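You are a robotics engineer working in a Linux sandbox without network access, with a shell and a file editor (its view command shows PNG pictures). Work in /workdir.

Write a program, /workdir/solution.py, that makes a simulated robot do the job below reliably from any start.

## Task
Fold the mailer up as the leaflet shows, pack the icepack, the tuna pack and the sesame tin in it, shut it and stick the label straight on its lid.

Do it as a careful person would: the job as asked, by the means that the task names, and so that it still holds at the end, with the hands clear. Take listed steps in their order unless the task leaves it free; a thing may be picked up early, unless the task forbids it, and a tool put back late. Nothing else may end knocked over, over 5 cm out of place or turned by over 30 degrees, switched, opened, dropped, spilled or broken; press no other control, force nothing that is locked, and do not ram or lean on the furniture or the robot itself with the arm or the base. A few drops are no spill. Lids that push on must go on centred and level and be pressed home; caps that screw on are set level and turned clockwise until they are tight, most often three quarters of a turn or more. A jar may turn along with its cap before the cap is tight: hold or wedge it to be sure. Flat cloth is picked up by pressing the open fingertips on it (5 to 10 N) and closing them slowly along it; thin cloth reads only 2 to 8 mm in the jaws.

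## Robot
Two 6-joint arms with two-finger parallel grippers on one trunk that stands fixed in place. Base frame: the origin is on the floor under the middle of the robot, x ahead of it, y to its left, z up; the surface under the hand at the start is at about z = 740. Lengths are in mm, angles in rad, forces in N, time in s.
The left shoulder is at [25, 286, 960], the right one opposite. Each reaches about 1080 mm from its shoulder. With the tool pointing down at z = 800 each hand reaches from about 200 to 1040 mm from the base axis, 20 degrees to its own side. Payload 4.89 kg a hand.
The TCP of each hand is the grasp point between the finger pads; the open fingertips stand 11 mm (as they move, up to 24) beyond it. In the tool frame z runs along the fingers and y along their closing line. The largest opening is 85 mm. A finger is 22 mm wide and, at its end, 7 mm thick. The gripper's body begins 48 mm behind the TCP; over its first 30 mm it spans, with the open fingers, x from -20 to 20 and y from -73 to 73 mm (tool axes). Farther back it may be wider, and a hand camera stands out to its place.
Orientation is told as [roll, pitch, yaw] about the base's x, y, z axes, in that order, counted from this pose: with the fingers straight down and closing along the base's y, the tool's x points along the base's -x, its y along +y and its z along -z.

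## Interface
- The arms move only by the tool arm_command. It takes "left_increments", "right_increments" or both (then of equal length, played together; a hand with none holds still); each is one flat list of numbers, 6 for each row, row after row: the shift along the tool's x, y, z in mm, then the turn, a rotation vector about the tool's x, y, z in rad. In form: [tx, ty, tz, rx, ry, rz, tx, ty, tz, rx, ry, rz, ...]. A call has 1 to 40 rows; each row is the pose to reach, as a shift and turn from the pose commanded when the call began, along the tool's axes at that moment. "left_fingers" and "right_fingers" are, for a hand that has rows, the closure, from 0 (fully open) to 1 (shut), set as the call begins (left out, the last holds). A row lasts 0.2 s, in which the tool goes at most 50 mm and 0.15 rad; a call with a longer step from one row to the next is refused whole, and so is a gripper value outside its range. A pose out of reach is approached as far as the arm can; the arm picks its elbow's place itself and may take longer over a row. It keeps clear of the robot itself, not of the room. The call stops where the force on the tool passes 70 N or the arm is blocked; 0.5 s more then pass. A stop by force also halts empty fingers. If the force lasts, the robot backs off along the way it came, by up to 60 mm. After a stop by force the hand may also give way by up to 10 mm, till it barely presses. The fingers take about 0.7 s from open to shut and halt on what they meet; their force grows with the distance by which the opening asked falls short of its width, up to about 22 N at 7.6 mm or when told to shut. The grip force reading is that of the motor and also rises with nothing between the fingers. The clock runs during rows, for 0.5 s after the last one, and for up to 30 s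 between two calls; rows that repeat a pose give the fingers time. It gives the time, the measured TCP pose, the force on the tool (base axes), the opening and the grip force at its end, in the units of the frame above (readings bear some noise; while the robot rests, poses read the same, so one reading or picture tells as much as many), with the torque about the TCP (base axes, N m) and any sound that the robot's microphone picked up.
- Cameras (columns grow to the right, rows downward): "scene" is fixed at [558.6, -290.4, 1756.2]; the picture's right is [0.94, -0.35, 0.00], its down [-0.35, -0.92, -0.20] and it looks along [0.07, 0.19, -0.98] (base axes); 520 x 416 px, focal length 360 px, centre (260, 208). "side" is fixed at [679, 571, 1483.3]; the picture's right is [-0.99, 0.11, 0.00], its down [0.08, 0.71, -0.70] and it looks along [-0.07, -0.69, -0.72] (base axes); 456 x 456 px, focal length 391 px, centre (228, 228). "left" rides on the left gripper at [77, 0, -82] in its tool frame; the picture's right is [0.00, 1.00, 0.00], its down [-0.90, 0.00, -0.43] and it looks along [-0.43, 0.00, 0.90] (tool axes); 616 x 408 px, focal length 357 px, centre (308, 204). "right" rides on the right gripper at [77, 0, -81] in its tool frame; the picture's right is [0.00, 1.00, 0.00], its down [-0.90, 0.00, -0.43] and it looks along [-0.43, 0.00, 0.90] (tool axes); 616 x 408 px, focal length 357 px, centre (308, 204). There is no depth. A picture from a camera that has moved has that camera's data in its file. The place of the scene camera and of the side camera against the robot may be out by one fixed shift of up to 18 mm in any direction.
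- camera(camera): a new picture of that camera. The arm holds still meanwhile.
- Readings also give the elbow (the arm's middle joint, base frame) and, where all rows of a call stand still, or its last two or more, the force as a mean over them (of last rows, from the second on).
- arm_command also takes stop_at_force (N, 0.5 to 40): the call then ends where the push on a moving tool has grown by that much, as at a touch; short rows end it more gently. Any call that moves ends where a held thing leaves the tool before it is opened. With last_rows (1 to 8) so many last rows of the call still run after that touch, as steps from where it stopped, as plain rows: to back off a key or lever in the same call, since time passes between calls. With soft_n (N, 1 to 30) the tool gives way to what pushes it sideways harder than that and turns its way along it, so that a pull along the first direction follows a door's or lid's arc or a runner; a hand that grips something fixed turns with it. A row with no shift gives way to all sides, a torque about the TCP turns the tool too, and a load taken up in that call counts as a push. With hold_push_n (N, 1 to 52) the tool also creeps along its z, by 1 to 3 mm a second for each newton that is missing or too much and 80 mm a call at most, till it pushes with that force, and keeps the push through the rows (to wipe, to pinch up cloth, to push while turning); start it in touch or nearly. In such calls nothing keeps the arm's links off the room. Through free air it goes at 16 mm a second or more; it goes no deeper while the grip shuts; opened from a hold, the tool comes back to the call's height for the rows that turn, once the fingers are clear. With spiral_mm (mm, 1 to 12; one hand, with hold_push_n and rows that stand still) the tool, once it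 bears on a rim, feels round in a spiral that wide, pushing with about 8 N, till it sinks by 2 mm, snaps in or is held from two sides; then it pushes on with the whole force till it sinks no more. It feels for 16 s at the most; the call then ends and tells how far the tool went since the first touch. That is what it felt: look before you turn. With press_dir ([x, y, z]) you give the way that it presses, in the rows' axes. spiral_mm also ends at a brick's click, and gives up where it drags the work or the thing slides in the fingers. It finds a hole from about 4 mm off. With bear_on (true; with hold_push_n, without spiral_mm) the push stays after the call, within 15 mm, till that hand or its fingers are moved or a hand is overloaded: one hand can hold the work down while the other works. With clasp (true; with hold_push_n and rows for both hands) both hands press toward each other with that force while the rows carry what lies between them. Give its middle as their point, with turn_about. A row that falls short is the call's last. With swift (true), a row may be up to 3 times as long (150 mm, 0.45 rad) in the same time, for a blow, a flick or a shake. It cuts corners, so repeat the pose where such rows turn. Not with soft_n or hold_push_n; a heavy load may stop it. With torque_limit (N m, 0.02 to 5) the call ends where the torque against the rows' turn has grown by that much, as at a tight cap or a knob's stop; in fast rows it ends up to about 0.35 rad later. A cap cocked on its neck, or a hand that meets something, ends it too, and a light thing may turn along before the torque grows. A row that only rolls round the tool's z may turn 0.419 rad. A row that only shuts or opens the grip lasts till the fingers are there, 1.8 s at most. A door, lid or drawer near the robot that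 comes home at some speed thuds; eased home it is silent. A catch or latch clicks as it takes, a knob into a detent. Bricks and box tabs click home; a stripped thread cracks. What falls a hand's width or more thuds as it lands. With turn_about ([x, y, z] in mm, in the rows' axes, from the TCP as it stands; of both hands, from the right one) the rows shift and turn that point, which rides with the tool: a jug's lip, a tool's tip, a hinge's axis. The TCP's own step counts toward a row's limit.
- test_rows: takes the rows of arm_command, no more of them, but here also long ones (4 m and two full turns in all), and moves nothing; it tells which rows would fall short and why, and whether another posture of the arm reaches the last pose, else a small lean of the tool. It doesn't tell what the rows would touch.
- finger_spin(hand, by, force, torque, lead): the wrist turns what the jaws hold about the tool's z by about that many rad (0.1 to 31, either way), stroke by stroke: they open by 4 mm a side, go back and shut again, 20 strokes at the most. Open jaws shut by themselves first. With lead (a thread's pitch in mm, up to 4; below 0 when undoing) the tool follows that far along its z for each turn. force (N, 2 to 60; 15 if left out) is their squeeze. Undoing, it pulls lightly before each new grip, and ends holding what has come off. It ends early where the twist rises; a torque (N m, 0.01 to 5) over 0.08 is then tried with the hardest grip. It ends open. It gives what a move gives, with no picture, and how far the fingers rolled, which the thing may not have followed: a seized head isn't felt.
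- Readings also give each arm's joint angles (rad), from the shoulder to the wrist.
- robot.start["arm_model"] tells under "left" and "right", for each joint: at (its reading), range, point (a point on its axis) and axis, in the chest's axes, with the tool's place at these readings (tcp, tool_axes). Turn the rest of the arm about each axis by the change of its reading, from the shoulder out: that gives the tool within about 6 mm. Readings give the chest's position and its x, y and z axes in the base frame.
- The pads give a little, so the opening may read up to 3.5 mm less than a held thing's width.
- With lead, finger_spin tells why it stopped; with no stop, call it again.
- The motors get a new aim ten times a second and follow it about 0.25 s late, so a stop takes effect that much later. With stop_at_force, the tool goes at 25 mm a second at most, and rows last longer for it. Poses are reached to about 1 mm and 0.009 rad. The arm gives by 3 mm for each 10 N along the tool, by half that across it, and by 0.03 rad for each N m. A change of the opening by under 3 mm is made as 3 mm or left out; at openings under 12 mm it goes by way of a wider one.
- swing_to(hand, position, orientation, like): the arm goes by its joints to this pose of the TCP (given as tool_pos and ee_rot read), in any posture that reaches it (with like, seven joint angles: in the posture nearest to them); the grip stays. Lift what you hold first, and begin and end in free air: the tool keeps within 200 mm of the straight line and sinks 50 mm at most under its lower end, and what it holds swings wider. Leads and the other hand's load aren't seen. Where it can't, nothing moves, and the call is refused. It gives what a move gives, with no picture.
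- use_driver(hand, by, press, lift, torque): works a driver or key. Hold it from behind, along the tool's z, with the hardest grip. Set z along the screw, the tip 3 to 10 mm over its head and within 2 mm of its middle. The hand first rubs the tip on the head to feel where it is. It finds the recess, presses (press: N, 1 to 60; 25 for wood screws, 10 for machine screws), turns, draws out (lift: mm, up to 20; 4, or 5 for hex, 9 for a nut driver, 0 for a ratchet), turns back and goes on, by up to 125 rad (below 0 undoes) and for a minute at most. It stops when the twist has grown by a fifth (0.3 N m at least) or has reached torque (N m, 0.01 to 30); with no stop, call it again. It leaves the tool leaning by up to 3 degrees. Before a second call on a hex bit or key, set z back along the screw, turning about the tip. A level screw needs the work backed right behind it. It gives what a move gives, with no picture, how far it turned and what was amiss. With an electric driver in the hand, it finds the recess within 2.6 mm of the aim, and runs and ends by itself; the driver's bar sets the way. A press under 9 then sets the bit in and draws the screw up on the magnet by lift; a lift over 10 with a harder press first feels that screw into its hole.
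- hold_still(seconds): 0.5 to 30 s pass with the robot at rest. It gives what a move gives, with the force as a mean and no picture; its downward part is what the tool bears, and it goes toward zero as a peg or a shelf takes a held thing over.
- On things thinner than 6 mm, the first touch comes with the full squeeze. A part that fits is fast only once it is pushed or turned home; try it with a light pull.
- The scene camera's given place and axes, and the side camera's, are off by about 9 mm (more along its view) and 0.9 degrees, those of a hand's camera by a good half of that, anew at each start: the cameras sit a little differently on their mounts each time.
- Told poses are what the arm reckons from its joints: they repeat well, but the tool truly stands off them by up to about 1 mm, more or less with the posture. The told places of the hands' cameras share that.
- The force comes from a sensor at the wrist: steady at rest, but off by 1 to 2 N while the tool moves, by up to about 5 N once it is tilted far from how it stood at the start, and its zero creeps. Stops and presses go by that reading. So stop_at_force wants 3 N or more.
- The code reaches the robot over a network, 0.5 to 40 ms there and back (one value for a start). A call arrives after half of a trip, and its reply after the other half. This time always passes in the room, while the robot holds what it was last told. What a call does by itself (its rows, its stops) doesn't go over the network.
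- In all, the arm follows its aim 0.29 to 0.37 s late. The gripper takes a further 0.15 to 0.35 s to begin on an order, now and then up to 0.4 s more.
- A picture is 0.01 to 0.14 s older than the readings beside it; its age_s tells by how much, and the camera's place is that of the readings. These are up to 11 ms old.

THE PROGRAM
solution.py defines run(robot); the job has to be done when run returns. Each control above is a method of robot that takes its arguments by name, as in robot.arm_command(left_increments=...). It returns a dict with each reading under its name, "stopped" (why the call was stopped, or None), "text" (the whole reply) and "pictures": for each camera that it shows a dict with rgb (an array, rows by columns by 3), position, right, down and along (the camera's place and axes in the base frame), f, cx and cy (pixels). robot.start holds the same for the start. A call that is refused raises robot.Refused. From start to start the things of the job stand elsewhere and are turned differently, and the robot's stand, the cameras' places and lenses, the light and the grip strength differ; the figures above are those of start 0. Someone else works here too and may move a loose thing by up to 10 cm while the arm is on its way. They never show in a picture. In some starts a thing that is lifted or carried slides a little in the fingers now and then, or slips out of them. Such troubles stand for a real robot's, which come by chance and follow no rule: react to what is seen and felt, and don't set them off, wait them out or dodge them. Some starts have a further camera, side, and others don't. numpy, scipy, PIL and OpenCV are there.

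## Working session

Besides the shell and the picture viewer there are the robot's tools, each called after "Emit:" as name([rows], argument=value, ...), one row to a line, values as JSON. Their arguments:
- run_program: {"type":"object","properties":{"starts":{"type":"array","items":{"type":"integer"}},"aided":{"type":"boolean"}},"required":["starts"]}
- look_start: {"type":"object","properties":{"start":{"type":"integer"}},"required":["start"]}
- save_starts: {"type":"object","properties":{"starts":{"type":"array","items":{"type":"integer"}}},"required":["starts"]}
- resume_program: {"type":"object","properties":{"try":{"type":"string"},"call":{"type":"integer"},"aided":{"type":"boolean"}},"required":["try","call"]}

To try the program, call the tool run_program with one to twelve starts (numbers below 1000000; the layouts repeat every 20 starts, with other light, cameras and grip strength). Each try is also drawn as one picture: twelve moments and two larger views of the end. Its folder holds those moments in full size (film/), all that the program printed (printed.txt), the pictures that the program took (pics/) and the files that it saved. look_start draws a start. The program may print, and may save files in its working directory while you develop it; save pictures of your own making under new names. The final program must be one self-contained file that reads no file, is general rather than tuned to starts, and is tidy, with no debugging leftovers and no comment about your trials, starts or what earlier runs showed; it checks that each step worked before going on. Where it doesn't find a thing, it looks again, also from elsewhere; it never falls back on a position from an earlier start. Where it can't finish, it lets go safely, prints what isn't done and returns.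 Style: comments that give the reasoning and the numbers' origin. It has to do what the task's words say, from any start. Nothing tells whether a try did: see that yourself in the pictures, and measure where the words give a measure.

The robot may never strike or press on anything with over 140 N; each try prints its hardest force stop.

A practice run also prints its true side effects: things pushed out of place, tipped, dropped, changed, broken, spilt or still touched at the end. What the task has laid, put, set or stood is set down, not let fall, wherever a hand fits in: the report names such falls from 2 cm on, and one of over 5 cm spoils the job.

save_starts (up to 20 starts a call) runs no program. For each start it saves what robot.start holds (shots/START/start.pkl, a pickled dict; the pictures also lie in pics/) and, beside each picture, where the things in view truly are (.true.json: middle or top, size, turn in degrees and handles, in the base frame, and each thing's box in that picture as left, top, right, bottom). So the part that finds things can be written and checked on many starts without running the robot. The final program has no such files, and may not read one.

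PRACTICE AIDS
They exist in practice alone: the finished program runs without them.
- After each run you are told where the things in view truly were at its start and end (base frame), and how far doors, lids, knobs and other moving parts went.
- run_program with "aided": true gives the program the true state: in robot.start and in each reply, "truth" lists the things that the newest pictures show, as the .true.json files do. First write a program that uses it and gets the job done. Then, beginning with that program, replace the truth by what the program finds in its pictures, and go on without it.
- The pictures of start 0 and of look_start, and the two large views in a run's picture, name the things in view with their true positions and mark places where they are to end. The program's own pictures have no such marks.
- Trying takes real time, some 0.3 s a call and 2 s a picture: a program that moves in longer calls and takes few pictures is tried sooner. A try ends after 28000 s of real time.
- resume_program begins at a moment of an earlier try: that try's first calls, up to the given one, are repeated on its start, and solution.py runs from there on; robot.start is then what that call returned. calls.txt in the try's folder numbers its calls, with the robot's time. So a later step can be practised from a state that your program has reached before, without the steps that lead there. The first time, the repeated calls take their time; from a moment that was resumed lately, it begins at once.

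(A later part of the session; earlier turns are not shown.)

```bash
cd /workdir && cat dev/s1.py dev/s2.py dev/s3.py dev/s4.py
```

```text
def back_wall(b):
    e=EX; Hn=V(51.5,-102,1.5); RH=lean(0,50)
    n_in=unit((-0.945,0.326,0)); R=frame(-unit(UP-n_in*np.tan(rad(5))),x=(0.326,0.945,0))
    b.go({H:[Q((-10,140,100),RH,-UP)],W:[Q((120,-150,180),lean(0,0,(-1,1,0)),-UP)]},{H:0,W:45})
    b.hold(-10,156,RH,45)
    off=b.edge_lift(Hn,e,155.5,n_in,R,51,5,via=[Q((190,-105,120),R,-UP)])
    b.rel(W,(30,-40,10),gap=0); b.log('free')
    def Rp(a): return lean(np.interp(a,(40,90,125,150),(0,15,12,0)),np.interp(a,(50,110),(-50,-20)),(0,1,0))
    def push(a,r=195,y=-50,out=1.5): return Q(arc(V(51.5,y,1.5),e,a,r,out),Rp(a),inward(e,max(a,90)))
    def under(a): return P(arc(V(51.5,np.interp(a,(40,90),(-58,-50)),1.5),e,a,195,14),Rp(a))
    b.mv(W,[P((246,-105,100),Rp(0)),P((246,-95,16),Rp(0)),P((246,-58,16),Rp(0))],step=25,hold=1); b.log('under')
    b.mv(W,[under(a) for a in np.arange(12,86,6)]+[push(a) for a in np.arange(90,121,6)],step=25,hold=1); b.log('120')
    b.mv(W,[push(120,150,-30),push(120,80,10),push(120,58,20)],step=20,hold=1); b.log('slid')
    a=120
    def over(a): p,R=push(a,58,20); return p-UP*np.interp(a,(137,146),(0,8)),R
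    for A in (136,144,152,160):
        b.mv(W,[over(x) for x in np.arange(a+4,A+1,4)],step=6,hold=3); b.log(A); a=A
    b.snap('side')
    b.mv(W,[over(a) for a in np.arange(154,119,-6)]+[push(120,80,0),push(120,150,-30),push(120)]+[push(a) for a in np.arange(112,79,-8)]+[push(80,y=-130)],step=20,hold=1)
    b.log('done'); b.snap('scene','side'); b.log('done')
def front_wall(b,peak=154):
    e=-EX; y=30; Hn=V(-51.5,y,1.5)
    R=lean(-5,0,(0,-1,0))
    b.go({W:[Q((60,-190,190),lean(0,-15,(-1,1,0)),-UP),Q((-80,-120,170),lean(0,0,(-1,0,0)),-UP)]},{W:47})
    b.unhold(); b.hold(0,66,lean(0,50),45)
    off=b.edge_lift(Hn,e,70.5,EX,R,39,12,gap=47)
    fake(b,FW=14); b.log('free',off=off)
    def Rp(a): return lean(np.interp(a,(50,85,110),(-30,-5,-5)),0,(0,-1,0))
    def push(a,off,r=56,y=0): return P(arc(V(-51.5,y,1.5),e,a,r,1.5),Rp(a),off)
    b.mv(W,[P((-135,y,30),Rp(0),off),P((-133,y,5),Rp(0),off),P((-112,y,5),Rp(0),off)],step=12)
    b.mv(W,[push(a,off,np.interp(a,(10,40),(60,56)),np.interp(a,(30,80),(y,0))) for a in np.arange(10,111,7)]+[push(a,off) for a in np.arange(101,51,-7)]+[push(52,off,100)],step=12,hold=1); b.log('back',off=off)
    b.unhold(); b.hold(10,156,lean(0,50),45)
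    def R2(a): return lean(np.interp(a,(60,100,150),(-45,-30,-25)),0,(0,-1,0))
    def over(a): return Q(arc(V(-51.5,20,1.5),e,a,57,1.5)-UP*np.interp(a,(137,146),(0,8)),R2(a),inward(e,max(a,70)))
    p,R=over(35); b.mv(W,[(p+V(-40,0,40),R),(p+V(-25,0,0),R),(p,R)],gap=0,hold=1); a=35
    dx=0
    for A in (136,141,146,150,peak):
        b.mv(W,[(over(x)[0]+EX*dx,over(x)[1]) for x in np.linspace(a,A,int((A-a)/5)+2)[1:]],step=8,hold=2); b.log(A); a=A
        dx+=0.2*(b.F(W)[0]+2)-0.8*(A>140)
    b.mv(W,[over(a) for a in np.arange(peak-6,70,-6)],step=10,hold=1)
    b.rel(W,(-30,0,60)); b.log('done')
def ear(b,sx,peak=162):
    """sx=+1 back ear, -1 front ear, on the worker's side."""
    def ps(t):
        r=np.interp(t,(60,100),(42,34)); z=np.interp(t,(60,100),(22,15)); ly=np.interp(t,(60,100),(-60,-55))
        d=V(-sx*np.sin(rad(t)),-np.cos(rad(t)),0); n=V(sx*np.cos(rad(t)),-np.sin(rad(t)),0)
        R=lean(sx*np.interp(t,(0,90,160),(25,0,-10)),ly,(-1,0,0))
        c=V(sx*52.5,-85,z)+d*r+n*1.5
        s=support(R,-n); tip=R@(V(0,0,22)-s)
        c[2]-=tip[2]
        return P(c,R,s)
    p,R=ps(-40)
    b.mv(W,[(V(p[0]*0.6,p[1]-90,p[2]+70),R),(p+V(0,-45,10),R),(p,R)],gap=0)
    b.mv(W,[ps(t) for t in np.arange(-30,91,10)],step=12,hold=1); b.log('90')
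    b.mv(W,[ps(t) for t in np.linspace(100,peak,8)],step=12,hold=3); b.log(peak)
    b.mv(W,[ps(t) for t in np.linspace(peak-10,70,9)],step=12,hold=1)
    b.rel(W,(0,-50,30)); b.log('ear')
def pinch_front(b,via=()):
    R=lean(0,30,(0,1,0)); off=(0,0,tipz(3)); p=V(-51.5,45,48)
    b.mv(H,list(via)+[P(p+V(-3,25,60),R,off)],gap=58); b.sync(H)
    b.mv(H,[P(p+V(-3,10,20),R,off),P(p,R,off)],step=15,hold=1)
    b.mv(H,[P(p,R,off)],gap=3 if type(b.r).__name__=='Fake' else 0,hold=5); b.log('pinched',[H])
def side_wall(b,x=-8):
    e=-EY; Hn=V(x,-88.5,1.5); T=V(x,-83,72); p0,R0_=b.aim(H); piv=V(0,88.5,0)
    def rolled(a): t=rx(-rad(a)); return piv+t@(p0-piv),t@R0_
    Ru=lean(0,-50)
    b.mv(W,[P((x,-275,60),Ru)],gap=0)
    if type(b.r).__name__=='Fake':
        b.r.put(**{'Rout' if b.m>0 else 'Lout':18}); b.mv(W,[P((x,-255,10),Ru),P((x,-212,10),Ru)],step=15)
    else:
        b.go({H:[rolled(4),rolled(8)],W:[P((x,-260,30),Ru),P((x,-255,10),Ru)]},step=12,hold=1); b.log('rolled',[H])
        b.mv(W,[P((x,-212,10),Ru)],step=15)
    def up(a,g=0): return P(arc(Hn,e,a,122,8 if g==0 else 14),lean(np.interp(a,(30,80),(0,-8)),np.interp(a,(25,70),(-50,-15))),(0,g/2,tipz(g)))
    A=np.arange(10,65,6)
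    b.go({W:[up(a) for a in A],H:[rolled(np.interp(a,(10,40),(8,0))*(type(b.r).__name__!='Fake')) for a in A]},step=15,hold=1); b.log('up',[W,H])
    def ps(p,g,ly): return P(p,lean(-8,ly),(0,g/2,tipz(g)))
    p,R=up(64); q,_=up(64,85)
    b.mv(W,[(p,R),((p+q)/2,R),(q,R)],gap=85,hold=2); b.log('opened')
    b.mv(W,[up(a,85) for a in np.arange(72,91,9)]+[ps(arc(T,e,a,53,np.interp(a,(100,170),(14,2))),85,-15) for a in np.arange(100,191,10)],step=20,hold=1); b.log('190')
    for a,r in ((205,54),(220,55),(235,55),(250,54),(262,54)):
        p=arc(V(x,-81.5,71),e,a,r,1.5); ly=np.interp(a,(190,250),(-15,0)); g=(p[1]+90.5)/np.cos(rad(ly))
        b.mv(W,[ps(p,g,ly)],gap=g,step=4,hold=1)
    b.mv(W,[ps((x,-80,18),10,0)],gap=0,hold=4); b.log('pinch')
    b.rel(W,(0,0,-28),step=3.5,hold=2); b.log('slip')
    b.mv(W,[b.at(W)],step=5); b.mv(W,[b.aim(W)],gap=30,hold=3)
    R=lean(-5,0); b.mv(W,[P((x,-84,95),lean(-8,0))]); b.log('open')
    b.mv(W,[Q((0,-84,84),R,-UP)],gap=0,hold=3)
    b.mv(W,[Q((0,-84,z),R,-UP) for z in (76,73,70,67)],step=3,hold=2); b.log('seat')
    b.rel(W,(0,0,30),step=10)
def nudge(b,to=108):
    R=lean(12,-20); Hn=V(51.5,-35,1.5)
    def ps(a,out=1.5): return Q(arc(Hn,EX,a,205,out),R,-EX)
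    p,_=ps(68)
    b.mv(W,[(V(30,-190,230),R),(p+V(0,-80,50),R),(p,R)]+[ps(a) for a in np.arange(74,to+1,6)],gap=0,hold=1); b.log('nudge')
    b.mv(W,[ps(a) for a in np.arange(to-6,79,-6)],step=15); b.rel(W,(0,-130,30)); b.log('nudged')
def park(b,h):
    s=1 if h==H else -1
    b.mv(h,[P((-10,s*230,170),lean(0,s*40))])
def unpinch_front(b):
    b.mv(H,[b.aim(H)],gap=30,hold=2); b.rel(H,(0,35,60)); b.mv(H,[P((-50,130,170),lean(0,35,(-1,1,0))),P((-10,230,170),lean(0,40))])
LH=V(51.5,0,71)
def lidpose(lam,pose):
    L=ry(-rad(lam)); return LH+L@pose[0],L@pose[1]
def bend_lid(b,to=-75):
    def ps(lam,out=1.5):
        R=lean(np.interp(lam,(-75,0),(-10,-35)),-15,(0,-1,0)); L=ry(-rad(lam))
        return Q(LH+L@V(-out,-20,88),R,L@EX)
    p,R=ps(0,25)
    b.mv(W,[(p+V(-20,-60,0),R),(p,R)],gap=0)
    b.mv(W,[ps(a) for a in np.arange(0,to-1,-7.5)],step=15,hold=1); b.log('bent')
    b.mv(W,[ps(a) for a in np.arange(to+7.5,-10,7.5)],step=15,hold=1); b.rel(W,(-30,-60,20)); b.log('lid')
def pack(b,name,k,wid):
    t=b.TT[name]; c=V(*t['centre']); c[2]=740; a=rad(t['yaw']); e=V(np.cos(a),np.sin(a),0)
    if e[1]<0: e=-e
    tilt,s=(17,38) if k==0 else (0,0)
    R=frame(-(UP+e*np.tan(rad(tilt))),x=e); g=wid+16; off=(0,0,tipz(wid))
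    def wp(z): return b.local(P(c+e*s+UP*z,R,off))
    b.mv(W,[wp(190),wp(40)],gap=g,hold=1); b.mv(W,[wp(13)],step=8,hold=2); f0=b.F(W)
    b.mv(W,[wp(13)],gap=wid-8,hold=4); b.log('grip',off=off); b.mv(W,[wp(30),wp(190)],hold=4); print('weight',b.F(W)-f0)
    R=lean(0,0,(0,-1,0)); y=-s
    b.mv(W,[P((-10,-150,190),R,off),P((-10,y,170),R,off),P((0,y,110),R,off),P((0,y,55),R,off)],hold=2); b.log('over',off=off)
    for z in ((43,39,36,33),(39,35,32,29),(47,45,43))[k]:
        b.mv(W,[P((0,y,z),R,off)],step=3,hold=2); b.log(z,[W,H],off)
        if abs(b.F(W)[2])>4: break
    b.rel(W,(0,0,3 if k==0 else 1),hold=1); b.mv(W,[b.aim(W)],gap=wid+4,hold=3); b.log('let',off=off)
    b.mv(W,[P((0,y,90),R,off),P((-10,y,170),R,off)],step=15); b.snap(W); print(b.TT[name]['centre'],b.TT[name]['yaw'],b.TT[name]['tilt'])
    b.mv(W,[P((-10,-150,190),R,off)])
```

```bash
cd /workdir && cat dev/s5.py dev/s6.py dev/s7.py dev/e15.py
```

```text
def isfake(b): return type(b.r).__name__=='Fake'
def one_finger(R,g,side,d):
    """Point (tool axes) of the finger on the given side that is foremost along d."""
    sg=np.sign(R[:,1]@side); t=tipz(g)
    pts=np.array([(sx*x,sg*(g/2+y),t-z) for sx in (1,-1) for x,y,z in ((9,0,0),(11,0,2),(9,6.5,0),(11,6.5,2),(7.5,13,6.5))])
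    h=pts@(R.T@d); w=np.exp((h-h.max())/0.7); p=w@pts/w.sum()
    return p+(R.T@d)*(h.max()-p@(R.T@d))
def hold_top(b,via=(),n=38):
    R=lean(0,25,(0,1,0)); off=(-4.5,0,tipz(64)); p=V(-5,90,73.5)
    b.mv(H,list(via)+[P(p+V(0,20,50),R,off),P(p+UP*8,R,off)],gap=64,hold=1); b.sync(H)
    b.mv(H,[P(p+UP*(1 if isfake(b) else 0),R,off)],step=4)
    b.mv(H,[b.aim(H)],hold=8,hold_push_n=n,bear_on=True,press=-UP); b.log('held',[H],off)
def tuck(b,lam,via=(),peak=122):
    R=lean(0,-45,(0,-1,0)); off=(0,0,tipz(3)); C=V(0,0,100)
    def ps(t,back=0):
        T=ry(-rad(t)); p,_=P(V(0,-42,135)-R[:,2]*back,R,off); return lidpose(lam-np.interp(t,(66,peak),(0,22)),(C+T@(p-C),T@R))
    b.mv(W,list(via)+[ps(0,70)],gap=45); b.mv(W,[ps(0)],step=20,hold=1); b.mv(W,[ps(0)],gap=3*isfake(b),hold=4); b.log('tuck pinched')
    b.mv(W,[ps(t) for t in np.linspace(0,peak,18)[1:]],hold=2); b.log('peak')
    b.mv(W,[ps(t) for t in np.linspace(peak,66,9)[1:]],hold=1); b.mv(W,[ps(66)],gap=30,hold=2); b.mv(W,[ps(66,70)]); b.log('tuck')
def wing(b,lam,via=(),last=12):
    R1=lean(0,-62,(0,0,-1)); C=V(0,-79,0); off=(0,0,tipz(3))
    def turned(w,back=0):
        T=rz(-rad(w)); p,_=P(V(0,-79-32,52)-R1[:,2]*back,R1,off); return lidpose(lam,(C+T@(p-C),T@R1))
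    b.mv(W,list(via)+[turned(0,60)],gap=45); b.mv(W,[turned(0)],step=20,hold=1); b.mv(W,[turned(0)],gap=3*isfake(b),hold=4); b.log('wing pinched')
    b.mv(W,[turned(t) for t in np.linspace(0,120,17)[1:]],hold=2); b.log('peak')
    b.mv(W,[turned(t) for t in np.linspace(120,64,9)[1:]],hold=1); b.mv(W,[turned(64)],gap=30,hold=2); b.mv(W,[turned(64,65)]); b.log('half')
    R=lean(0,-70,(0,0,-1))
    def ps(w,g,r=47,out=0):
        d=V(-np.sin(rad(w)),-np.cos(rad(w)),0); n=V(-np.cos(rad(w)),np.sin(rad(w)),0)
        s=one_finger(R,g,-EX,n); c=V(0,-79,58)+d*r-n*1.5-EY*out; c[2]-=(R@V(-s[0],0,0))[2]
        return lidpose(lam,P(c,R,s))
    b.mv(W,[turned(30,75),ps(50,55,out=50)],gap=55)
    b.mv(W,[ps(w,55) for w in np.arange(50,91,10)],step=12,hold=1); b.log('90')
    b.mv(W,[ps(w,55) for w in np.arange(100,131,10)],step=12)
    for w,g in ((145,43),(157,31),(164,20)): b.mv(W,[ps(w,g)],gap=g,step=5,hold=1); b.log(w)
    p=lidpose(lam,P((1.5-last/2,-79+48,62),R,(-9,0,tipz(last)))); b.mv(W,[p],gap=last,step=3,hold=3); b.log('squeezed')
    b.mv(W,[ps(150,35)],gap=35,step=5,hold=1); b.mv(W,[ps(w,55) for w in (130,115,100,85)]+[ps(85,55,out=70)],gap=55,step=15); b.log('wing')
def shut(b,lam0,via=(),y=0):
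    cam=(0,-1,0)
    def on_lid(lam,r): return LH+ry(-rad(lam))@V(1.5,y,r)
    def a_only(lam,lx,g=85,r=82):
        R=lean(lx,0,cam); off=(0,np.sign(R[:,1]@EX)*g/2,tipz(g)); p=on_lid(lam,r)
        p=p+R@V(0,np.sign(off[1]),0)*max(0,(on_lid(lam,101.5)-p)@R[:,1]*np.sign(off[1]))
        return P(p,R,off)
    def vee(lam,tau,dA,dB):
        A=on_lid(lam,100-dA); B=LH+ry(-rad(lam))@(V(0,y,100)+ry(-rad(tau))@V(1.5,0,dB)); d=A-B; g=np.linalg.norm(d)
        R=lean(-np.degrees(np.arctan2(d[2],d[0])),0,cam); return P((A+B)/2,R,(0,0,tipz(g))),g
    def side(lam,out=1.5):
        L=ry(-rad(lam)); return Q(LH+L@V(out,-35,76),ry(rad(max(14-lam,0)))@lean(0,np.interp(lam,(-35,60),(-58,-30))),L@-EX)
    p,R=side(lam0,14)
    b.mv(W,list(via)+[(p+V(15,-80,40),R),(p,R)],gap=0)
    b.mv(W,[side(l) for l in np.linspace(lam0,70,16)],step=15,hold=1); b.log('70')
    b.mv(W,[side(l) for l in np.linspace(63,25,6)]+[side(25,30)],step=15,hold=1); b.log('rest')
    p,R=a_only(30,10)
    b.mv(W,[(p+V(0,0,45),R)],gap=85); b.mv(W,[a_only(l,12) for l in (30,37,43)],step=15,hold=1); b.log('43')
    b.mv(W,[a_only(43,12,72,78)],gap=72,step=4,hold=1); b.mv(W,[a_only(43,10,62,74)],gap=62,step=4,hold=1)
    for tau,dA,dB in ((85,28,44),(103,32,42),(118,35,40)):
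        p,g=vee(43,tau,dA,dB); b.mv(W,[p],gap=g,step=5,hold=1); b.log(tau)
    b.snap('side')
    b.mv(W,[vee(l,118,35,40)[0] for l in (47,51,55)],step=5); b.log('55')
    p,g=vee(61,112,35,38); b.mv(W,[p],step=5,hold=1); b.log('61')
    b.mv(W,[a_only(62,-5,60,66)],gap=60,step=5,hold=1); b.mv(W,[a_only(63,3,85,68)],gap=85,step=6,hold=1); b.log('in')
    b.mv(W,[a_only(l,3,85,70) for l in np.arange(66,91,4)],step=6,hold=1); b.log('90')
    for k in range(3):
        b.rel(W,(0,0,-2),hold=2); b.log('press')
        if b.F(W)[2]>12 or isfake(b): break
    b.rel(W,(0,0,60),step=8,hold=3); b.log('free')
def label_tool(dip): return frame((np.cos(rad(dip)),0,-np.sin(rad(dip))),x=(0,1,0))
def lab(b):
    t=b.TT['label']; print('   label',b.local((V(*t['centre']),np.eye(3)))[0].round(1),t['yaw'],t['tilt'],t['foot_top_z'],t['size'])
def lower(R,g): return (0,-np.sign(R[2,1])*g/2,tipz(g))
def fetch_label(b,dip=40,bite=7):
    t=b.TT['label']; keep=b.c,b.M; b.setM(t['centre'],rad(t['yaw']+90)); R=label_tool(dip); p=V(-23+bite,0,75); g=16
    b.mv(W,[P((-40,60,190),lean(-10,0,(-1,1,0))),P(p+V(-25,0,-6),R,lower(R,g))],gap=g,hold=2); b.sync(W)
    b.mv(W,[P(p+V(0,0,-6),R,lower(R,g)),P(p+V(-1,0,2),R,lower(R,g))],step=5,hold=1); b.snap(W); lab(b)
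    b.mv(W,[P(p+V(1,0,7),R,lower(R,0))],gap=0,step=3,hold=4); b.snap(W); b.log('pinch'); lab(b)
    b.mv(W,[P(p+V(0,0,18),R),P(p+V(-15,0,45),R),P(p+V(-15,0,90),R)],step=8,hold=1); b.snap(W); lab(b)
    print('bite',23-(b.local((V(*b.TT['label']['centre']),R))[0]-b.tip(W))@R[:,2])
    b.c,b.M=keep
def lay_label(b,bite=7,dip=40,y=-20):
    R=label_tool(dip); free=46-bite; z=71.5; RH=lean(25,0,(0,1,0))
    touch=V(23-free*np.cos(rad(dip+2)),y,z+free*np.sin(rad(dip+2))); end=V(-23+bite+1.5,y,z+7)
    b.go({W:[P(touch+V(0,-150,60),R),P(touch+UP*40,R),P(touch+UP*6,R)],H:[Q((30,120,170),lean(15,20,(-1,1,0)),-UP)]},{H:0},hold=2); b.snap(W); lab(b)
    b.mv(W,[P(touch,R),P(touch*.5+end*.5-EX*2,R),P(end,R)],step=3,hold=2); b.snap(W); b.log('laid'); lab(b)
    b.mv(H,[Q((30,y,140),RH,-UP),Q((13,y,z+12),RH,-UP),Q((13,y,z+2),RH,-UP)],step=20)
    b.mv(H,[b.aim(H)],hold=8,hold_push_n=7,bear_on=True,press=-UP); b.log('held',[H]); b.snap(W); lab(b)
    b.mv(W,[P(end+UP*2,R,lower(R,12))],gap=12,step=3,hold=3); b.snap(W); b.log('open',[W,H]); lab(b)
    for k in range(4):
        b.rel(W,(-5,0,1),step=2.5,hold=1); b.snap(W); b.log('draw',[W,H]); lab(b)
    b.rel(W,(-30,-100,60)); b.unhold(60); b.snap(H,'side'); lab(b)
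VF=lambda:[Q((-10,170,130),lean(0,45),-UP),Q((-50,130,150),lean(0,35,(-1,1,0)),-UP)]
def stage(b,n):
    print('==',n,b.last['clock'] if 'clock' in b.last else '')
    if isfake(b): b.r.marks.append((n,len(b.r.trace)))
def job(b,m0=1):
    b.mirror(m0); stage(b,'back'); back_wall(b); fake(b,BW=86); b.retruth()
    stage(b,'front'); front_wall(b); fake(b,FW=85); b.retruth()
    stage(b,'ears'); b.mv(W,[Q((-100,-200,170),lean(0,-30),-UP),Q((0,-220,150),lean(0,-50),-UP)],gap=0)
    ear(b,1); ear(b,-1); b.retruth()
    b.unhold(); park(b,H)
    b.mirror(-m0); b.hold(0,156,lean(0,50),30)
    ear(b,1); ear(b,-1); b.retruth(); stage(b,'nudge'); nudge(b); b.unhold(); park(b,H); park(b,W)
    for m in (1,-1):
        b.mirror(m); stage(b,'side%d'%m)
        pinch_front(b,VF())
        b.mv(W,[P((-8,-260,200),lean(0,-40))])
        side_wall(b)
        if isfake(b): c='RL'[m<0]; b.r.latch('BW','FW',*[c+k for k in('fe','be','out','top','in')])
        if m>0: unpinch_front(b); park(b,W)
        b.retruth(); b.log('end')
    b.brief=1; stage(b,'bend')
    b.mv(W,[P((-50,-150,170),lean(-15,-25,(-1,-1,0)))]); bend_lid(b); fake(b,LID=-34.5)
    b.mv(W,[P((-10,-150,190),lean(0,0,(0,-1,0)))]); stage(b,'pack')
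    if not isfake(b): pack(b,'icepack',0,52); pack(b,'tuna pack',1,48); pack(b,'sesame tin',2,50)
    b.retruth(); lam=b.ang('LID'); stage(b,'tuck')
    tuck(b,lam,[P((40,-170,240),lean(20,-25,(-1,-1,0)))]); stage(b,'wing-1'); wing(b,lam,[P((40,-200,220),lean(15,-40,(-1,-1,0)))])
    b.mv(W,[P((20,-230,170),lean(0,-45))]); unpinch_front(b); b.mirror(1); stage(b,'wing1')
    pinch_front(b,VF()[1:]); wing(b,lam,[P((40,-230,190),lean(15,-45,(-1,-.5,0)))])
    b.mv(H,[b.aim(H)],gap=30,hold=2); b.rel(H,(0,35,60)); stage(b,'shut')
    hold_top(b); shut(b,lam,[P((60,-220,190),lean(25,-60,(-1,0,0)))]); b.unhold(60); b.retruth(); b.log('end')
    b.rel(W,(0,-60,100)); b.mv(H,[P((-10,230,190),lean(0,40))]); stage(b,'label')
    if not isfake(b): fetch_label(b); lay_label(b)
import sys
def run(robot):
    keep=sys.stdout; sys.stdout=open('log.txt','w')
    try:
        b = Z(robot); b.retruth(None); job(b)
    except Exception as e:
        import traceback; traceback.print_exc(file=sys.stdout)
    finally: sys.stdout.close(); sys.stdout=keep
```

```bash
cd /workdir && ls runs | tail -20; cat runs/042_start23/log.txt | cut -c1-200 | head -150
```

```text
029_start3
030_start3
031_start3
032_start3
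033_start3
034_start3
035_start3
036_start3
037_start3
038_start3
039_start3
040_start3
041_start18
041_start23
041_start38
041_start43
042_start18
042_start23
042_start38
042_start43
pose [530. -29.] -3.2
== back 0.0
edge: table 1.6 edge 1.2 [ 3.9 -1.3  0.2]
[lift] t=23 |W [134.3 -94.9 111.4] F[-0.1 1. -0.5] g45.1 |M[-0. -0. 2.] -93 t0 BW=3
[free] t=26 |W [152.7 -127.8 133.8] F[-0.3 0.9 -0.4] g0.0 |M[-0. -0. 2.] -93 t0 BW=3
[under] t=30 |W [246.2 -57.6 16.4] F[1.4 -0.9 1.6] g0.0 |M[-0. -0. 2.] -93 t0 BW=2 LID=-2
[120] t=34 |W [-35. -41.4 168.2] F[0.6 0.9 0.5] g0.0 |M[-0. -0. 2.] -93 t0 BW=2
[slid] t=37 |W [33.7 28.5 49.5] F[-0.5 1.3 0.5] g0.0 |M[-0. -0. 2.] -93 t0 BW=2 LID=-2
[136] t=39 |W [18.3 28.6 44.5] F[0.7 0.6 0.7] g0.0 |M[-0. -0. 2.] -93 t0 BW=2 LID=-2
[144] t=41 |W [12.1 28.6 32.3] F[0.9 0.4 0.4] g0.0 |M[-0. -0. 2.] -93 t0 BW=2 LID=-2
[152] t=43 |W [7.5 28.4 24.9] F[0.2 0.2 0.8] g0.0 |M[-0. -0. 2.] -93 t0 BW=2
[160] t=45 |W [4. 28.1 17.6] F[0.5 0.6 0.5] g0.0 |M[-0. -0. 2.] -93 t0 BW=2
[done] t=52 |W [99.6 -121.5 188.7] F[1.2 1.3 0.4] g0.0 |M[-0. -0. 2.] -93 t0 BW=2
[done] t=52 |W [99.6 -121.5 188.7] F[1.2 1.3 0.4] g0.0 |M[-0. -0. 2.] -93 t0 BW=2
pose [530. -29.] -3.0
== front 51.7
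!! short by 14.0 []
edge: table 1.0 edge 4.0 [-11.3  -0.2   1.9]
[lift] t=77 |W [-101. 28.8 46.1] F[-11. -2.9 4.7] g48.7 |M[2. -1. 1.] -93 t0 FW=40 BW=2
[free] t=78 |W [-109.7 29.4 54.6] F[0.5 -0.3 -0.3] g46.8 |M[2. -1. 1.] -93 t0 FW=15 BW=2 LID=-2
[back] t=87 |W [-114.8 -0.2 79.8] F[0.6 -2.2 -0.2] g46.8 |M[2. -1. 1.] -93 t0 FW=48 BW=2 LID=-2
!! short by 15.0 []
[136] t=100 |W [-17.7 19.4 39.9] F[-2. -3.7 2.2] g0.0 |M[1. 0. 2.] -93 t0 FW=133 BW=3
[141] t=102 |W [-14.4 19.7 35.7] F[-2.3 -4.4 8.1] g0.0 |M[1. 0. 2.] -93 t0 FW=139 BW=3 Lfe=-5 Rfe=-4
[146] t=103 |W [-12. 20.1 31.9] F[-3.7 -3.8 16.8] g0.0 |M[1. 0. 1.] -93 t0 FW=144 BW=3 Lfe=-13 Rfe=-13
[150] t=104 |W [-10.8 20.1 29.4] F[-6.1 -3.6 18.1] g0.0 |M[1. 0. 1.] -93 t0 FW=147 BW=3 Lfe=-21 Rfe=-21
[154] t=106 |W [-9.2 19.8 27.1] F[-12.3 -4.4 20. ] g0.0 |M[2. 0. 1.] -93 t0 FW=150 BW=3 Lfe=-28 Rfe=-28
[done] t=110 |W [-103.4 19.5 103.3] F[0.9 -4. -0.8] g0.0 |M[2. 0. 2.] -93 t0 FW=85 BW=3 Lfe=-11 Rfe=-11
pose [531.8 -29.2] -2.4
== ears 110.4
[90] t=120 |W [15.6 -90.5 15.3] F[2.1 -1.3 0.7] g0.0 |M[0. 0. 2.] -93 t0 Lfe=-11 Rfe=-11
[162] t=123 |W [28.8 -55.4 13.3] F[0.7 -1.9 1.2] g0.0 |M[0. 0. 2.] -93 t0 BW=3 Lfe=-11 Rfe=-11
[ear] t=127 |W [24. -153.5 49.5] F[0.9 0.1 0.5] g0.0 |M[0. 0. 2.] -93 t0 Lfe=-11 Rfe=-11
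[90] t=133 |W [-17.5 -91. 15.8] F[0.2 -1.6 1.5] g0.0 |M[0. 0. 2.] -93 t0 Lfe=-11 Rfe=87
[162] t=136 |W [-30.3 -55.3 14.3] F[1.8 -0.8 1.1] g0.0 |M[0. 0. 2.] -93 t0 FW=76 Lfe=-11 Rfe=160
[ear] t=140 |W [-25.5 -153.1 49.6] F[1.5 -0.3 0.8] g0.0 |M[0. 0. 2.] -93 t0 Lfe=-11 Rfe=84
pose [532.  -29.1] -2.5
!! short by 15.0 []
[90] t=154 |W [16. -90. 16.] F[-0.2 -0.9 0.1] g0.0 |M[0. 1. 2.] -92 t0 Lfe=-11 Rfe=84
[162] t=157 |W [29.7 -54.4 14.5] F[-0.3 -0.8 -0.4] g0.0 |M[0. 1. 2.] -92 t0 BW=3 Lfe=-11 Rfe=84
[ear] t=161 |W [25.4 -152.6 49. ] F[-0.5 -1.5 0.1] g0.0 |M[0. 1. 2.] -92 t0 Lfe=-11 Rfe=84
[90] t=168 |W [-16.2 -90.8 16.4] F[-1.5 -1.8 0. ] g0.0 |M[0. 1. 2.] -92 t0 Lfe=87 Rfe=84
[162] t=172 |W [-29.4 -54.5 14. ] F[0.4 -1.8 0.5] g0.0 |M[0. 1. 1.] -92 t0 FW=80 Lfe=158 Rfe=84
[ear] t=176 |W [-24.8 -152.8 49.5] F[-0.5 -0.5 -0.4] g0.0 |M[0. 1. 2.] -92 t0 Lfe=86 Rfe=84
pose [532.  -29.9] -2.5
== nudge 175.6
[nudge] t=180 |W [13.8 -34.1 197.5] F[0.2 -0.4 0. ] g0.0 |M[0. 0. 2.] -92 t0 FW=80 BW=3 Lfe=86 Rfe=84
[nudged] t=184 |W [84.7 -164.2 231.5] F[0.3 0.3 0.5] g0.0 |M[0. 0. 2.] -92 t0 FW=80 BW=3 Lfe=86 Rfe=84
!! short by 8.0 []
== side1 188.6
[pinched] t=197 |H [-51. 45.3 48.4] F[0. 0.1 0.4] g2.8 |M[1. 1. 4.] -92 t2 FW=88 BW=3 Lfe=86 Rfe=84
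[rolled] t=202 |H [-51.5 52.5 54.1] F[0.3 0.8 0.1] g2.8 |M[-0. 2. 17.] -92 t8 FW=89 Lfe=86 Lbe=4 Lout=6 Rfe=84
[up] t=206 |W [-8.5 -149.1 108.2] F[0.5 -2.1 -0.1] g0.0 |H [-51.3 45.6 49.1] F[-0.1 0.7 0.4] g2.8 |M[0. -0. 4.] -93 t3 FW=87 Lfe=86 Rfe=86 Rout=60 Rtop=8 Rin=7
[opened] t=208 |W [-7.3 -190.2 78.4] F[0.2 -1. 0.7] g84.8 |M[-0. 1. 4.] -92 t3 FW=87 Lfe=86 Rfe=86 Rout=60 Rtop=4 Rin=4
[190] t=212 |W [-6.8 -68. 41.5] F[0.2 -1.4 2.5] g85.1 |M[1. 1. 4.] -92 t2 FW=87 BW=4 Lfe=86 Rfe=90 Rout=90 Rtop=92 Rin=11
[pinch] t=221 |W [-8.7 -84.7 19.8] F[-0.8 2.1 5.7] g9.2 |M[1. -0. 3.] -92 t1 FW=89 BW=4 Lfe=86 Rfe=90 Rout=90 Rtop=72 Rin=108
   ~~ heard: click
[slip] t=224 |W [-6.6 -83.9 5. ] F[-2.4 -0.8 35.8] g9.2 |M[1. 1. 3.] -92 t1 FW=89 BW=4 Lfe=86 Rfe=90 Rout=90 Rtop=83 Rin=97 heard:click
[open] t=229 |W [-8.3 -83.6 95. ] F[-1.2 -0.7 -0.5] g30.5 |M[-0. 1. 4.] -92 t1 FW=89 Lfe=86 Rfe=89 Rout=90 Rtop=83 Rin=96
[seat] t=233 |W [6. -83.4 73.9] F[-5.1 -0.7 15.2] g0.0 |M[1. 2. 4.] -92 t1 FW=90 BW=4 Lfe=86 Rfe=90 Rout=90 Rtop=94 Rin=86
pose [532.  -28.9] -2.5
[end] t=243 |W [-9.6 -230.8 170.1] F[1.1 -0.3 0.9] g0.0 |M[0. -0. 4.] -92 t3 Lfe=86 Rfe=89 Rout=90 Rtop=94 Rin=86
== side-1 242.7
[pinched] t=251 |H [-51.8 45.1 47.7] F[0.2 0.7 0.7] g2.8 |M[-1. 0. 4.] -92 t1 FW=89 BW=3 Lfe=86 Rfe=89 Rout=90 Rtop=94 Rin=86
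[rolled] t=256 |H [-51.6 52.2 53.6] F[0.7 0.4 0.9] g2.8 |M[-1. 2. 17.] -92 t8 FW=89 Lfe=86 Rfe=89 Rbe=4 Rout=90 Rtop=94 Rin=86
[up] t=260 |W [-8.2 -149.4 108.5] F[0.2 -0.7 -0.5] g0.0 |H [-51.4 45.4 48. ] F[0.9 1.3 0.5] g2.8 |M[0. 0. 5.] -92 t1 FW=89 Lfe=86 Lout=60 Ltop=8 Lin=7 Rfe=89 Rout=90 Rtop=94 Rin=86
[opened] t=262 |W [-6.9 -190.7 79.4] F[0.5 -0.7 0.2] g85.1 |M[0. 1. 5.] -93 t1 FW=89 Lfe=86 Lout=61 Ltop=5 Lin=4 Rfe=89 Rout=90 Rtop=94 Rin=86
[190] t=266 |W [-5.9 -68.4 42.5] F[0.3 -0.1 1.4] g85.1 |M[0. 1. 4.] -93 t1 FW=89 Lfe=90 Lout=90 Ltop=89 Lin=12 Rfe=89 Rout=90 Rtop=94 Rin=86
[pinch] t=275 |W [-7.6 -84.6 21.2] F[-0.7 2.5 7.3] g9.2 |M[0. 1. 3.] -92 t1 FW=89 Lfe=90 Lout=90 Ltop=71 Lin=110 Rfe=89 Rout=90 Rtop=94 Rin=86
   ~~ heard: click
[slip] t=278 |W [-5.5 -84.1 4.4] F[-2.7 -0.5 31.3] g9.2 |M[0. 1. 4.] -92 t1 FW=89 Lfe=90 Lout=90 Ltop=84 Lin=97 Rfe=89 Rout=90 Rtop=94 Rin=86 heard:click
[open] t=282 |W [-8.5 -84.4 95.3] F[0.6 -0.1 -0.4] g30.5 |M[-1. 1. 4.] -92 t1 FW=89 Lfe=90 Lout=90 Ltop=84 Lin=96 Rfe=89 Rout=90 Rtop=94 Rin=86
[seat] t=286 |W [6.9 -83.8 73.8] F[-3.6 0.4 12. ] g0.0 |M[-1. 1. 4.] -92 t2 FW=90 Lfe=89 Lout=90 Ltop=90 Lin=89 Rfe=90 Rout=90 Rtop=94 Rin=86
pose [531. -30.] -2.6
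[end] t=287 |W [8. -85.1 98.7] F[0.2 -0.2 0.3] g0.0 |M[-0. -0. 5.] -92 t1 FW=90 Lfe=89 Lout=90 Ltop=91 Lin=89 Rfe=90 Rout=90 Rtop=94 Rin=86
== bend 287.1
[bent] t=296 |W [131.6 -11.8 97.5] F[0.2 0.3 0.4] g0.0 |M[-0. -0. 5.] -92 t1 
[lid] t=299 |W [34.8 -70.9 171.4] F[-0.1 0.7 -0.1] g0.0 |M[-0. -0. 5.] -92 t1 
== pack 301.2
[grip] t=309 |W [280.6 -269.4 14.6] F[-0.2 -0.4 0.8] g52.1 |M[-0. -0. 5.] -92 t1 
weight [-0.2175027  -0.16028904 -0.62      ]
[over] t=316 |W [0.4 -37.6 56. ] F[0.5 0.1 -0.3] g52.1 |M[-0. -0. 4.] -92 t1 
[43] t=318 |W [0.4 -38. 45.5] F[0.6 -1.6 3.8] g52.1 |H [-51.1 46.2 50.4] F[0.1 1.2 -2.2] g2.8 |M[-0. -0. 4.] -92 t1 
[39] t=319 |W [1. -38.1 41.6] F[0.7 -1.4 4.1] g52.1 |H [-51. 46.1 50.3] F[0.3 1.1 -2.5] g3.1 |M[-0. -0. 4.] -93 t1 
[let] t=322 |W [0.2 -38.1 42.7] F[0.2 -0.3 0.5] g56.3 |M[-0. -0. 4.] -92 t1 
[531.0, -26.0, 754.0] -93.0 1
[grip] t=334 |W [140.7 -365. 14.1] F[0.2 0.4 1.1] g47.9 |M[-0. -0. 4.] -92 t1 
weight [-0.28606826 -0.12714145 -0.96      ]
[over] t=340 |W [0.5 -0.1 55.3] F[0.5 0.3 -0.3] g47.9 |M[-0. -0. 4.] -92 t1 
[39] t=342 |W [0.5 -0.3 39.9] F[0.4 0.1 0. ] g47.9 |H [-50.9 45.6 50.3] F[0.3 -0.3 -0. ] g2.8 |M[-0. -0. 4.] -92 t1 
[35] t=344 |W [0.5 -0.2 35.2] F[0.6 0.1 0.2] g47.9 |H [-50.9 45.6 50.3] F[0.3 -0.3 -0. ] g2.8 |M[-0. -0. 4.] -92 t1 
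[32] t=345 |W [0.5 -0.1 33.2] F[0.3 -0.2 0.7] g47.9 |H [-50.9 45.6 50.2] F[0.3 -0.2 -0.4] g2.8 |M[-0. -0. 4.] -92 t1 
[29] t=347 |W [0.6 0.1 31.9] F[-0.2 -1. 5.7] g47.9 |H [-50.9 45.8 49.4] F[0.3 1.7 -3.4] g2.8 |M[-0. -0. 4.] -92 t1 
[let] t=350 |W [0.7 0.1 32.4] F[0.4 -0. 1.1] g52.4 |M[-0. -0. 4.] -92 t1 
[531.0, -30.0, 770.0] -93.0 1
[grip] t=362 |W [197. -305. 15.1] F[0.5 0. 0.9] g49.3 |M[-0. -0. 4.] -92 t1 
(let go, going on)
weight [-0.35190937 -0.2542829  -0.17      ]
[over] t=369 |W [-0.2 0.4 55.8] F[0.5 0.1 0.8] g42.8 |M[-0. -0. 4.] -92 t1 
[47] t=371 |W [-0.3 0.4 47.8] F[0.4 0.2 0.6] g42.8 |H [-50.9 45.7 50.2] F[0.2 0.2 -0.4] g2.8 |M[-0. -0. 4.] -92 t1 
[45] t=372 |W [-0.2 0.4 45.5] F[0.3 0.1 0.6] g42.8 |H [-50.9 45.7 50.2] F[0.2 0.3 -0.3] g2.8 |M[-0. -0. 4.] -92 t1 
[43] t=374 |W [-0.2 0.2 43.6] F[0.2 0. 0.6] g42.8 |H [-50.9 45.7 50.2] F[0.1 0.3 -0.3] g2.8 |M[-0. -0. 4.] -92 t1 
[let] t=376 |W [0. 0.3 44.5] F[0.3 0.1 0.6] g54.0 |M[-0. -0. 4.] -92 t1 
[733.0, 263.0, 752.0] -139.0 0
pose [531. -30.] -2.6
== tuck 380.6
[tuck pinched] t=389 |W [54.3 -41.5 206.6] F[-0.4 -0.7 0.5] g0.0 |M[-0. -0. 4.] -92 t1 
!! stopped stopped in row 17 (left hand): the arm was blocked (forearm on something outside); the commanded pose is now the measured one
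[peak] t=394 STOP(stopped in row 17 (left hand):) |W [45.8 -41.9 180. ] F[-0.6 -2. 0.7] g0.0 |M[-0. -0. 4.] -92 t1 
!! stopped stopped in row 3 (left hand): the arm was blocked (forearm on something outside); the commanded pose is now the measured one
[tuck] t=397 |W [-22.2 -91.7 206.5] F[-0.1 -0.7 0.3] g30.0 |M[-0. -0. 4.] -92 t1 
== wing-1 397.4
[wing pinched] t=407 |W [53. -111.1 122.7] F[-0.3 -1.2 0.7] g0.0 |M[-0. -0. 4.] -92 t1 
[peak] t=414 |W [25.3 -63.4 123.7] F[0.9 -0.7 0.8] g0.0 |M[-0. -0. 3.] -92 t1 
[half] t=420 |W [-26.4 -117.9 155.1] F[0.1 -1.3 0.2] g30.0 |M[-0. -0. 4.] -92 t1 
[90] t=425 |W [36.9 -79.9 128.2] F[0. -1.9 0.4] g54.9 |M[-0. -0. 3.] -92 t1 
[145] t=428 |W [45.8 -42.3 128.5] F[-0.8 -1.9 0.1] g42.8 |M[-0. -0. 4.] -92 t1 
[157] t=430 |W [48.1 -38.5 128.6] F[-0.6 -1.8 0.8] g30.8 |M[-0. -0. 3.] -92 t1 
[164] t=432 |W [48.7 -37.1 128.6] F[-0.8 -1.8 0.6] g19.9 |M[-0. -0. 3.] -92 t1 
[squeezed] t=433 |W [48.9 -34.2 124.8] F[-0.5 -1.7 1. ] g12.0 |M[-0. -0. 3.] -92 t1 
[wing] t=437 |W [38. -154. 127.6] F[-1.4 -1.3 0.6] g54.9 |M[-0. -0. 3.] -92 t1 
== wing1 446.4
[pinched] t=454 |H [-52.1 44.7 48.2] F[-0.7 0.3 0.8] g2.8 |M[-0. 0. 2.] -92 t0 
[wing pinched] t=462 |W [51.8 -111.4 122.8] F[1.8 -1.2 1.3] g0.0 |M[-1. -0. 2.] -93 t0 
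[peak] t=469 |W [24.4 -63.1 123. ] F[0.1 -4.8 -0.6] g0.0 |M[-1. -0. 2.] -93 t0 
[half] t=475 |W [-27.9 -118.6 154.4] F[2.1 -4.6 -0.1] g30.0 |M[-1. -0. 2.] -93 t0 
[90] t=480 |W [35. -80.4 127.5] F[1.4 -0.8 1.5] g54.9 |M[-1. -0. 2.] -93 t0 
[145] t=483 |W [44.6 -42.8 127.3] F[1.1 -0.9 1.5] g42.8 |M[-1. -0. 2.] -93 t0 
[157] t=484 |W [47.6 -38.2 128.5] F[1.4 -1.2 1.1] g30.8 |M[-1. -0. 2.] -93 t0 
[164] t=486 |W [46.8 -36.8 128.6] F[0.9 -1. 0.6] g19.9 |M[-1. -0. 2.] -93 t0 
[squeezed] t=487 |W [47.2 -34.7 124.1] F[1.9 -0.9 1.2] g12.0 |M[-1. -0. 2.] -93 t0 
[wing] t=491 |W [37.3 -154.3 127.1] F[1.6 -1. 1.3] g54.9 |M[-1. -0. 2.] -93 t0 
== shut 494.1
[held] t=500 |H [-3.4 89.4 70.1] F[-3. -1.4 29.2] g68.9 |M[-1. -0. 2.] -93 t0 
[70] t=508 |W [-11.5 -29.2 101. ] F[1.1 -0. 1.4] g0.0 |M[-1. -0. 2.] -93 t0 
[rest] t=511 |W [55.6 -29.1 155.5] F[0.4 -0.7 2.1] g0.0 |M[-1. -0. 2.] -93 t0 
[43] t=516 |W [-49.8 -1. 128.1] F[0.3 1.4 1.1] g84.8 |M[-1. -0. 2.] -93 t0 
[85] t=521 |W [-24.6 -0.3 116.8] F[-1. -0.3 1.2] g56.8 |M[-1. -0. 2.] -93 t0 
[103] t=522 |W [-17.4 0.1 112. ] F[-0.4 -1.3 1.1] g48.7 |M[-1. -0. 2.] -93 t0 
[118] t=524 |W [-11.4 -0.1 110.8] F[-0.4 -1.4 0.3] g42.0 |M[-1. -0. 2.] -93 t0 
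[55] t=526 |W [-18.7 0.1 97. ] F[0.5 -3. 0.4] g42.0 |M[-1. -0. 2.] -93 t0 
[61] t=527 |W [-23.1 -0.7 90. ] F[-0.1 -3.1 1.5] g42.0 |M[-1. -0. 2.] -93 t0 
[in] t=530 |W [-52.3 -0.4 91.2] F[0.1 0.7 0.7] g84.8 |M[-1. -0. 2.] -93 t0 
[90] t=532 |W [-62.4 0. 60.2] F[-0.4 0.4 1.2] g84.8 |M[-1. -0. 2.] -93 t0 
[press] t=534 |W [-62.7 0. 59.2] F[-0.5 0.3 1.3] g84.8 |M[-1. -0. 1.] -93 t0 
[press] t=536 |W [-63. -0.2 57.7] F[-0.4 0.5 1. ] g84.8 |M[-1. -0. 1.] -93 t0 
[press] t=537 |W [-62.7 0.2 55.5] F[-0.3 0.5 0.8] g84.8 |M[-1. -0. 1.] -93 t0 
[free] t=540 |W [-63.2 -0.2 115.6] F[-0.1 0.7 0.1] g84.8 |M[-1. -0. 1.] -93 t0 
(let go, going on)
pose [530.2 -29.8] -2.9
```

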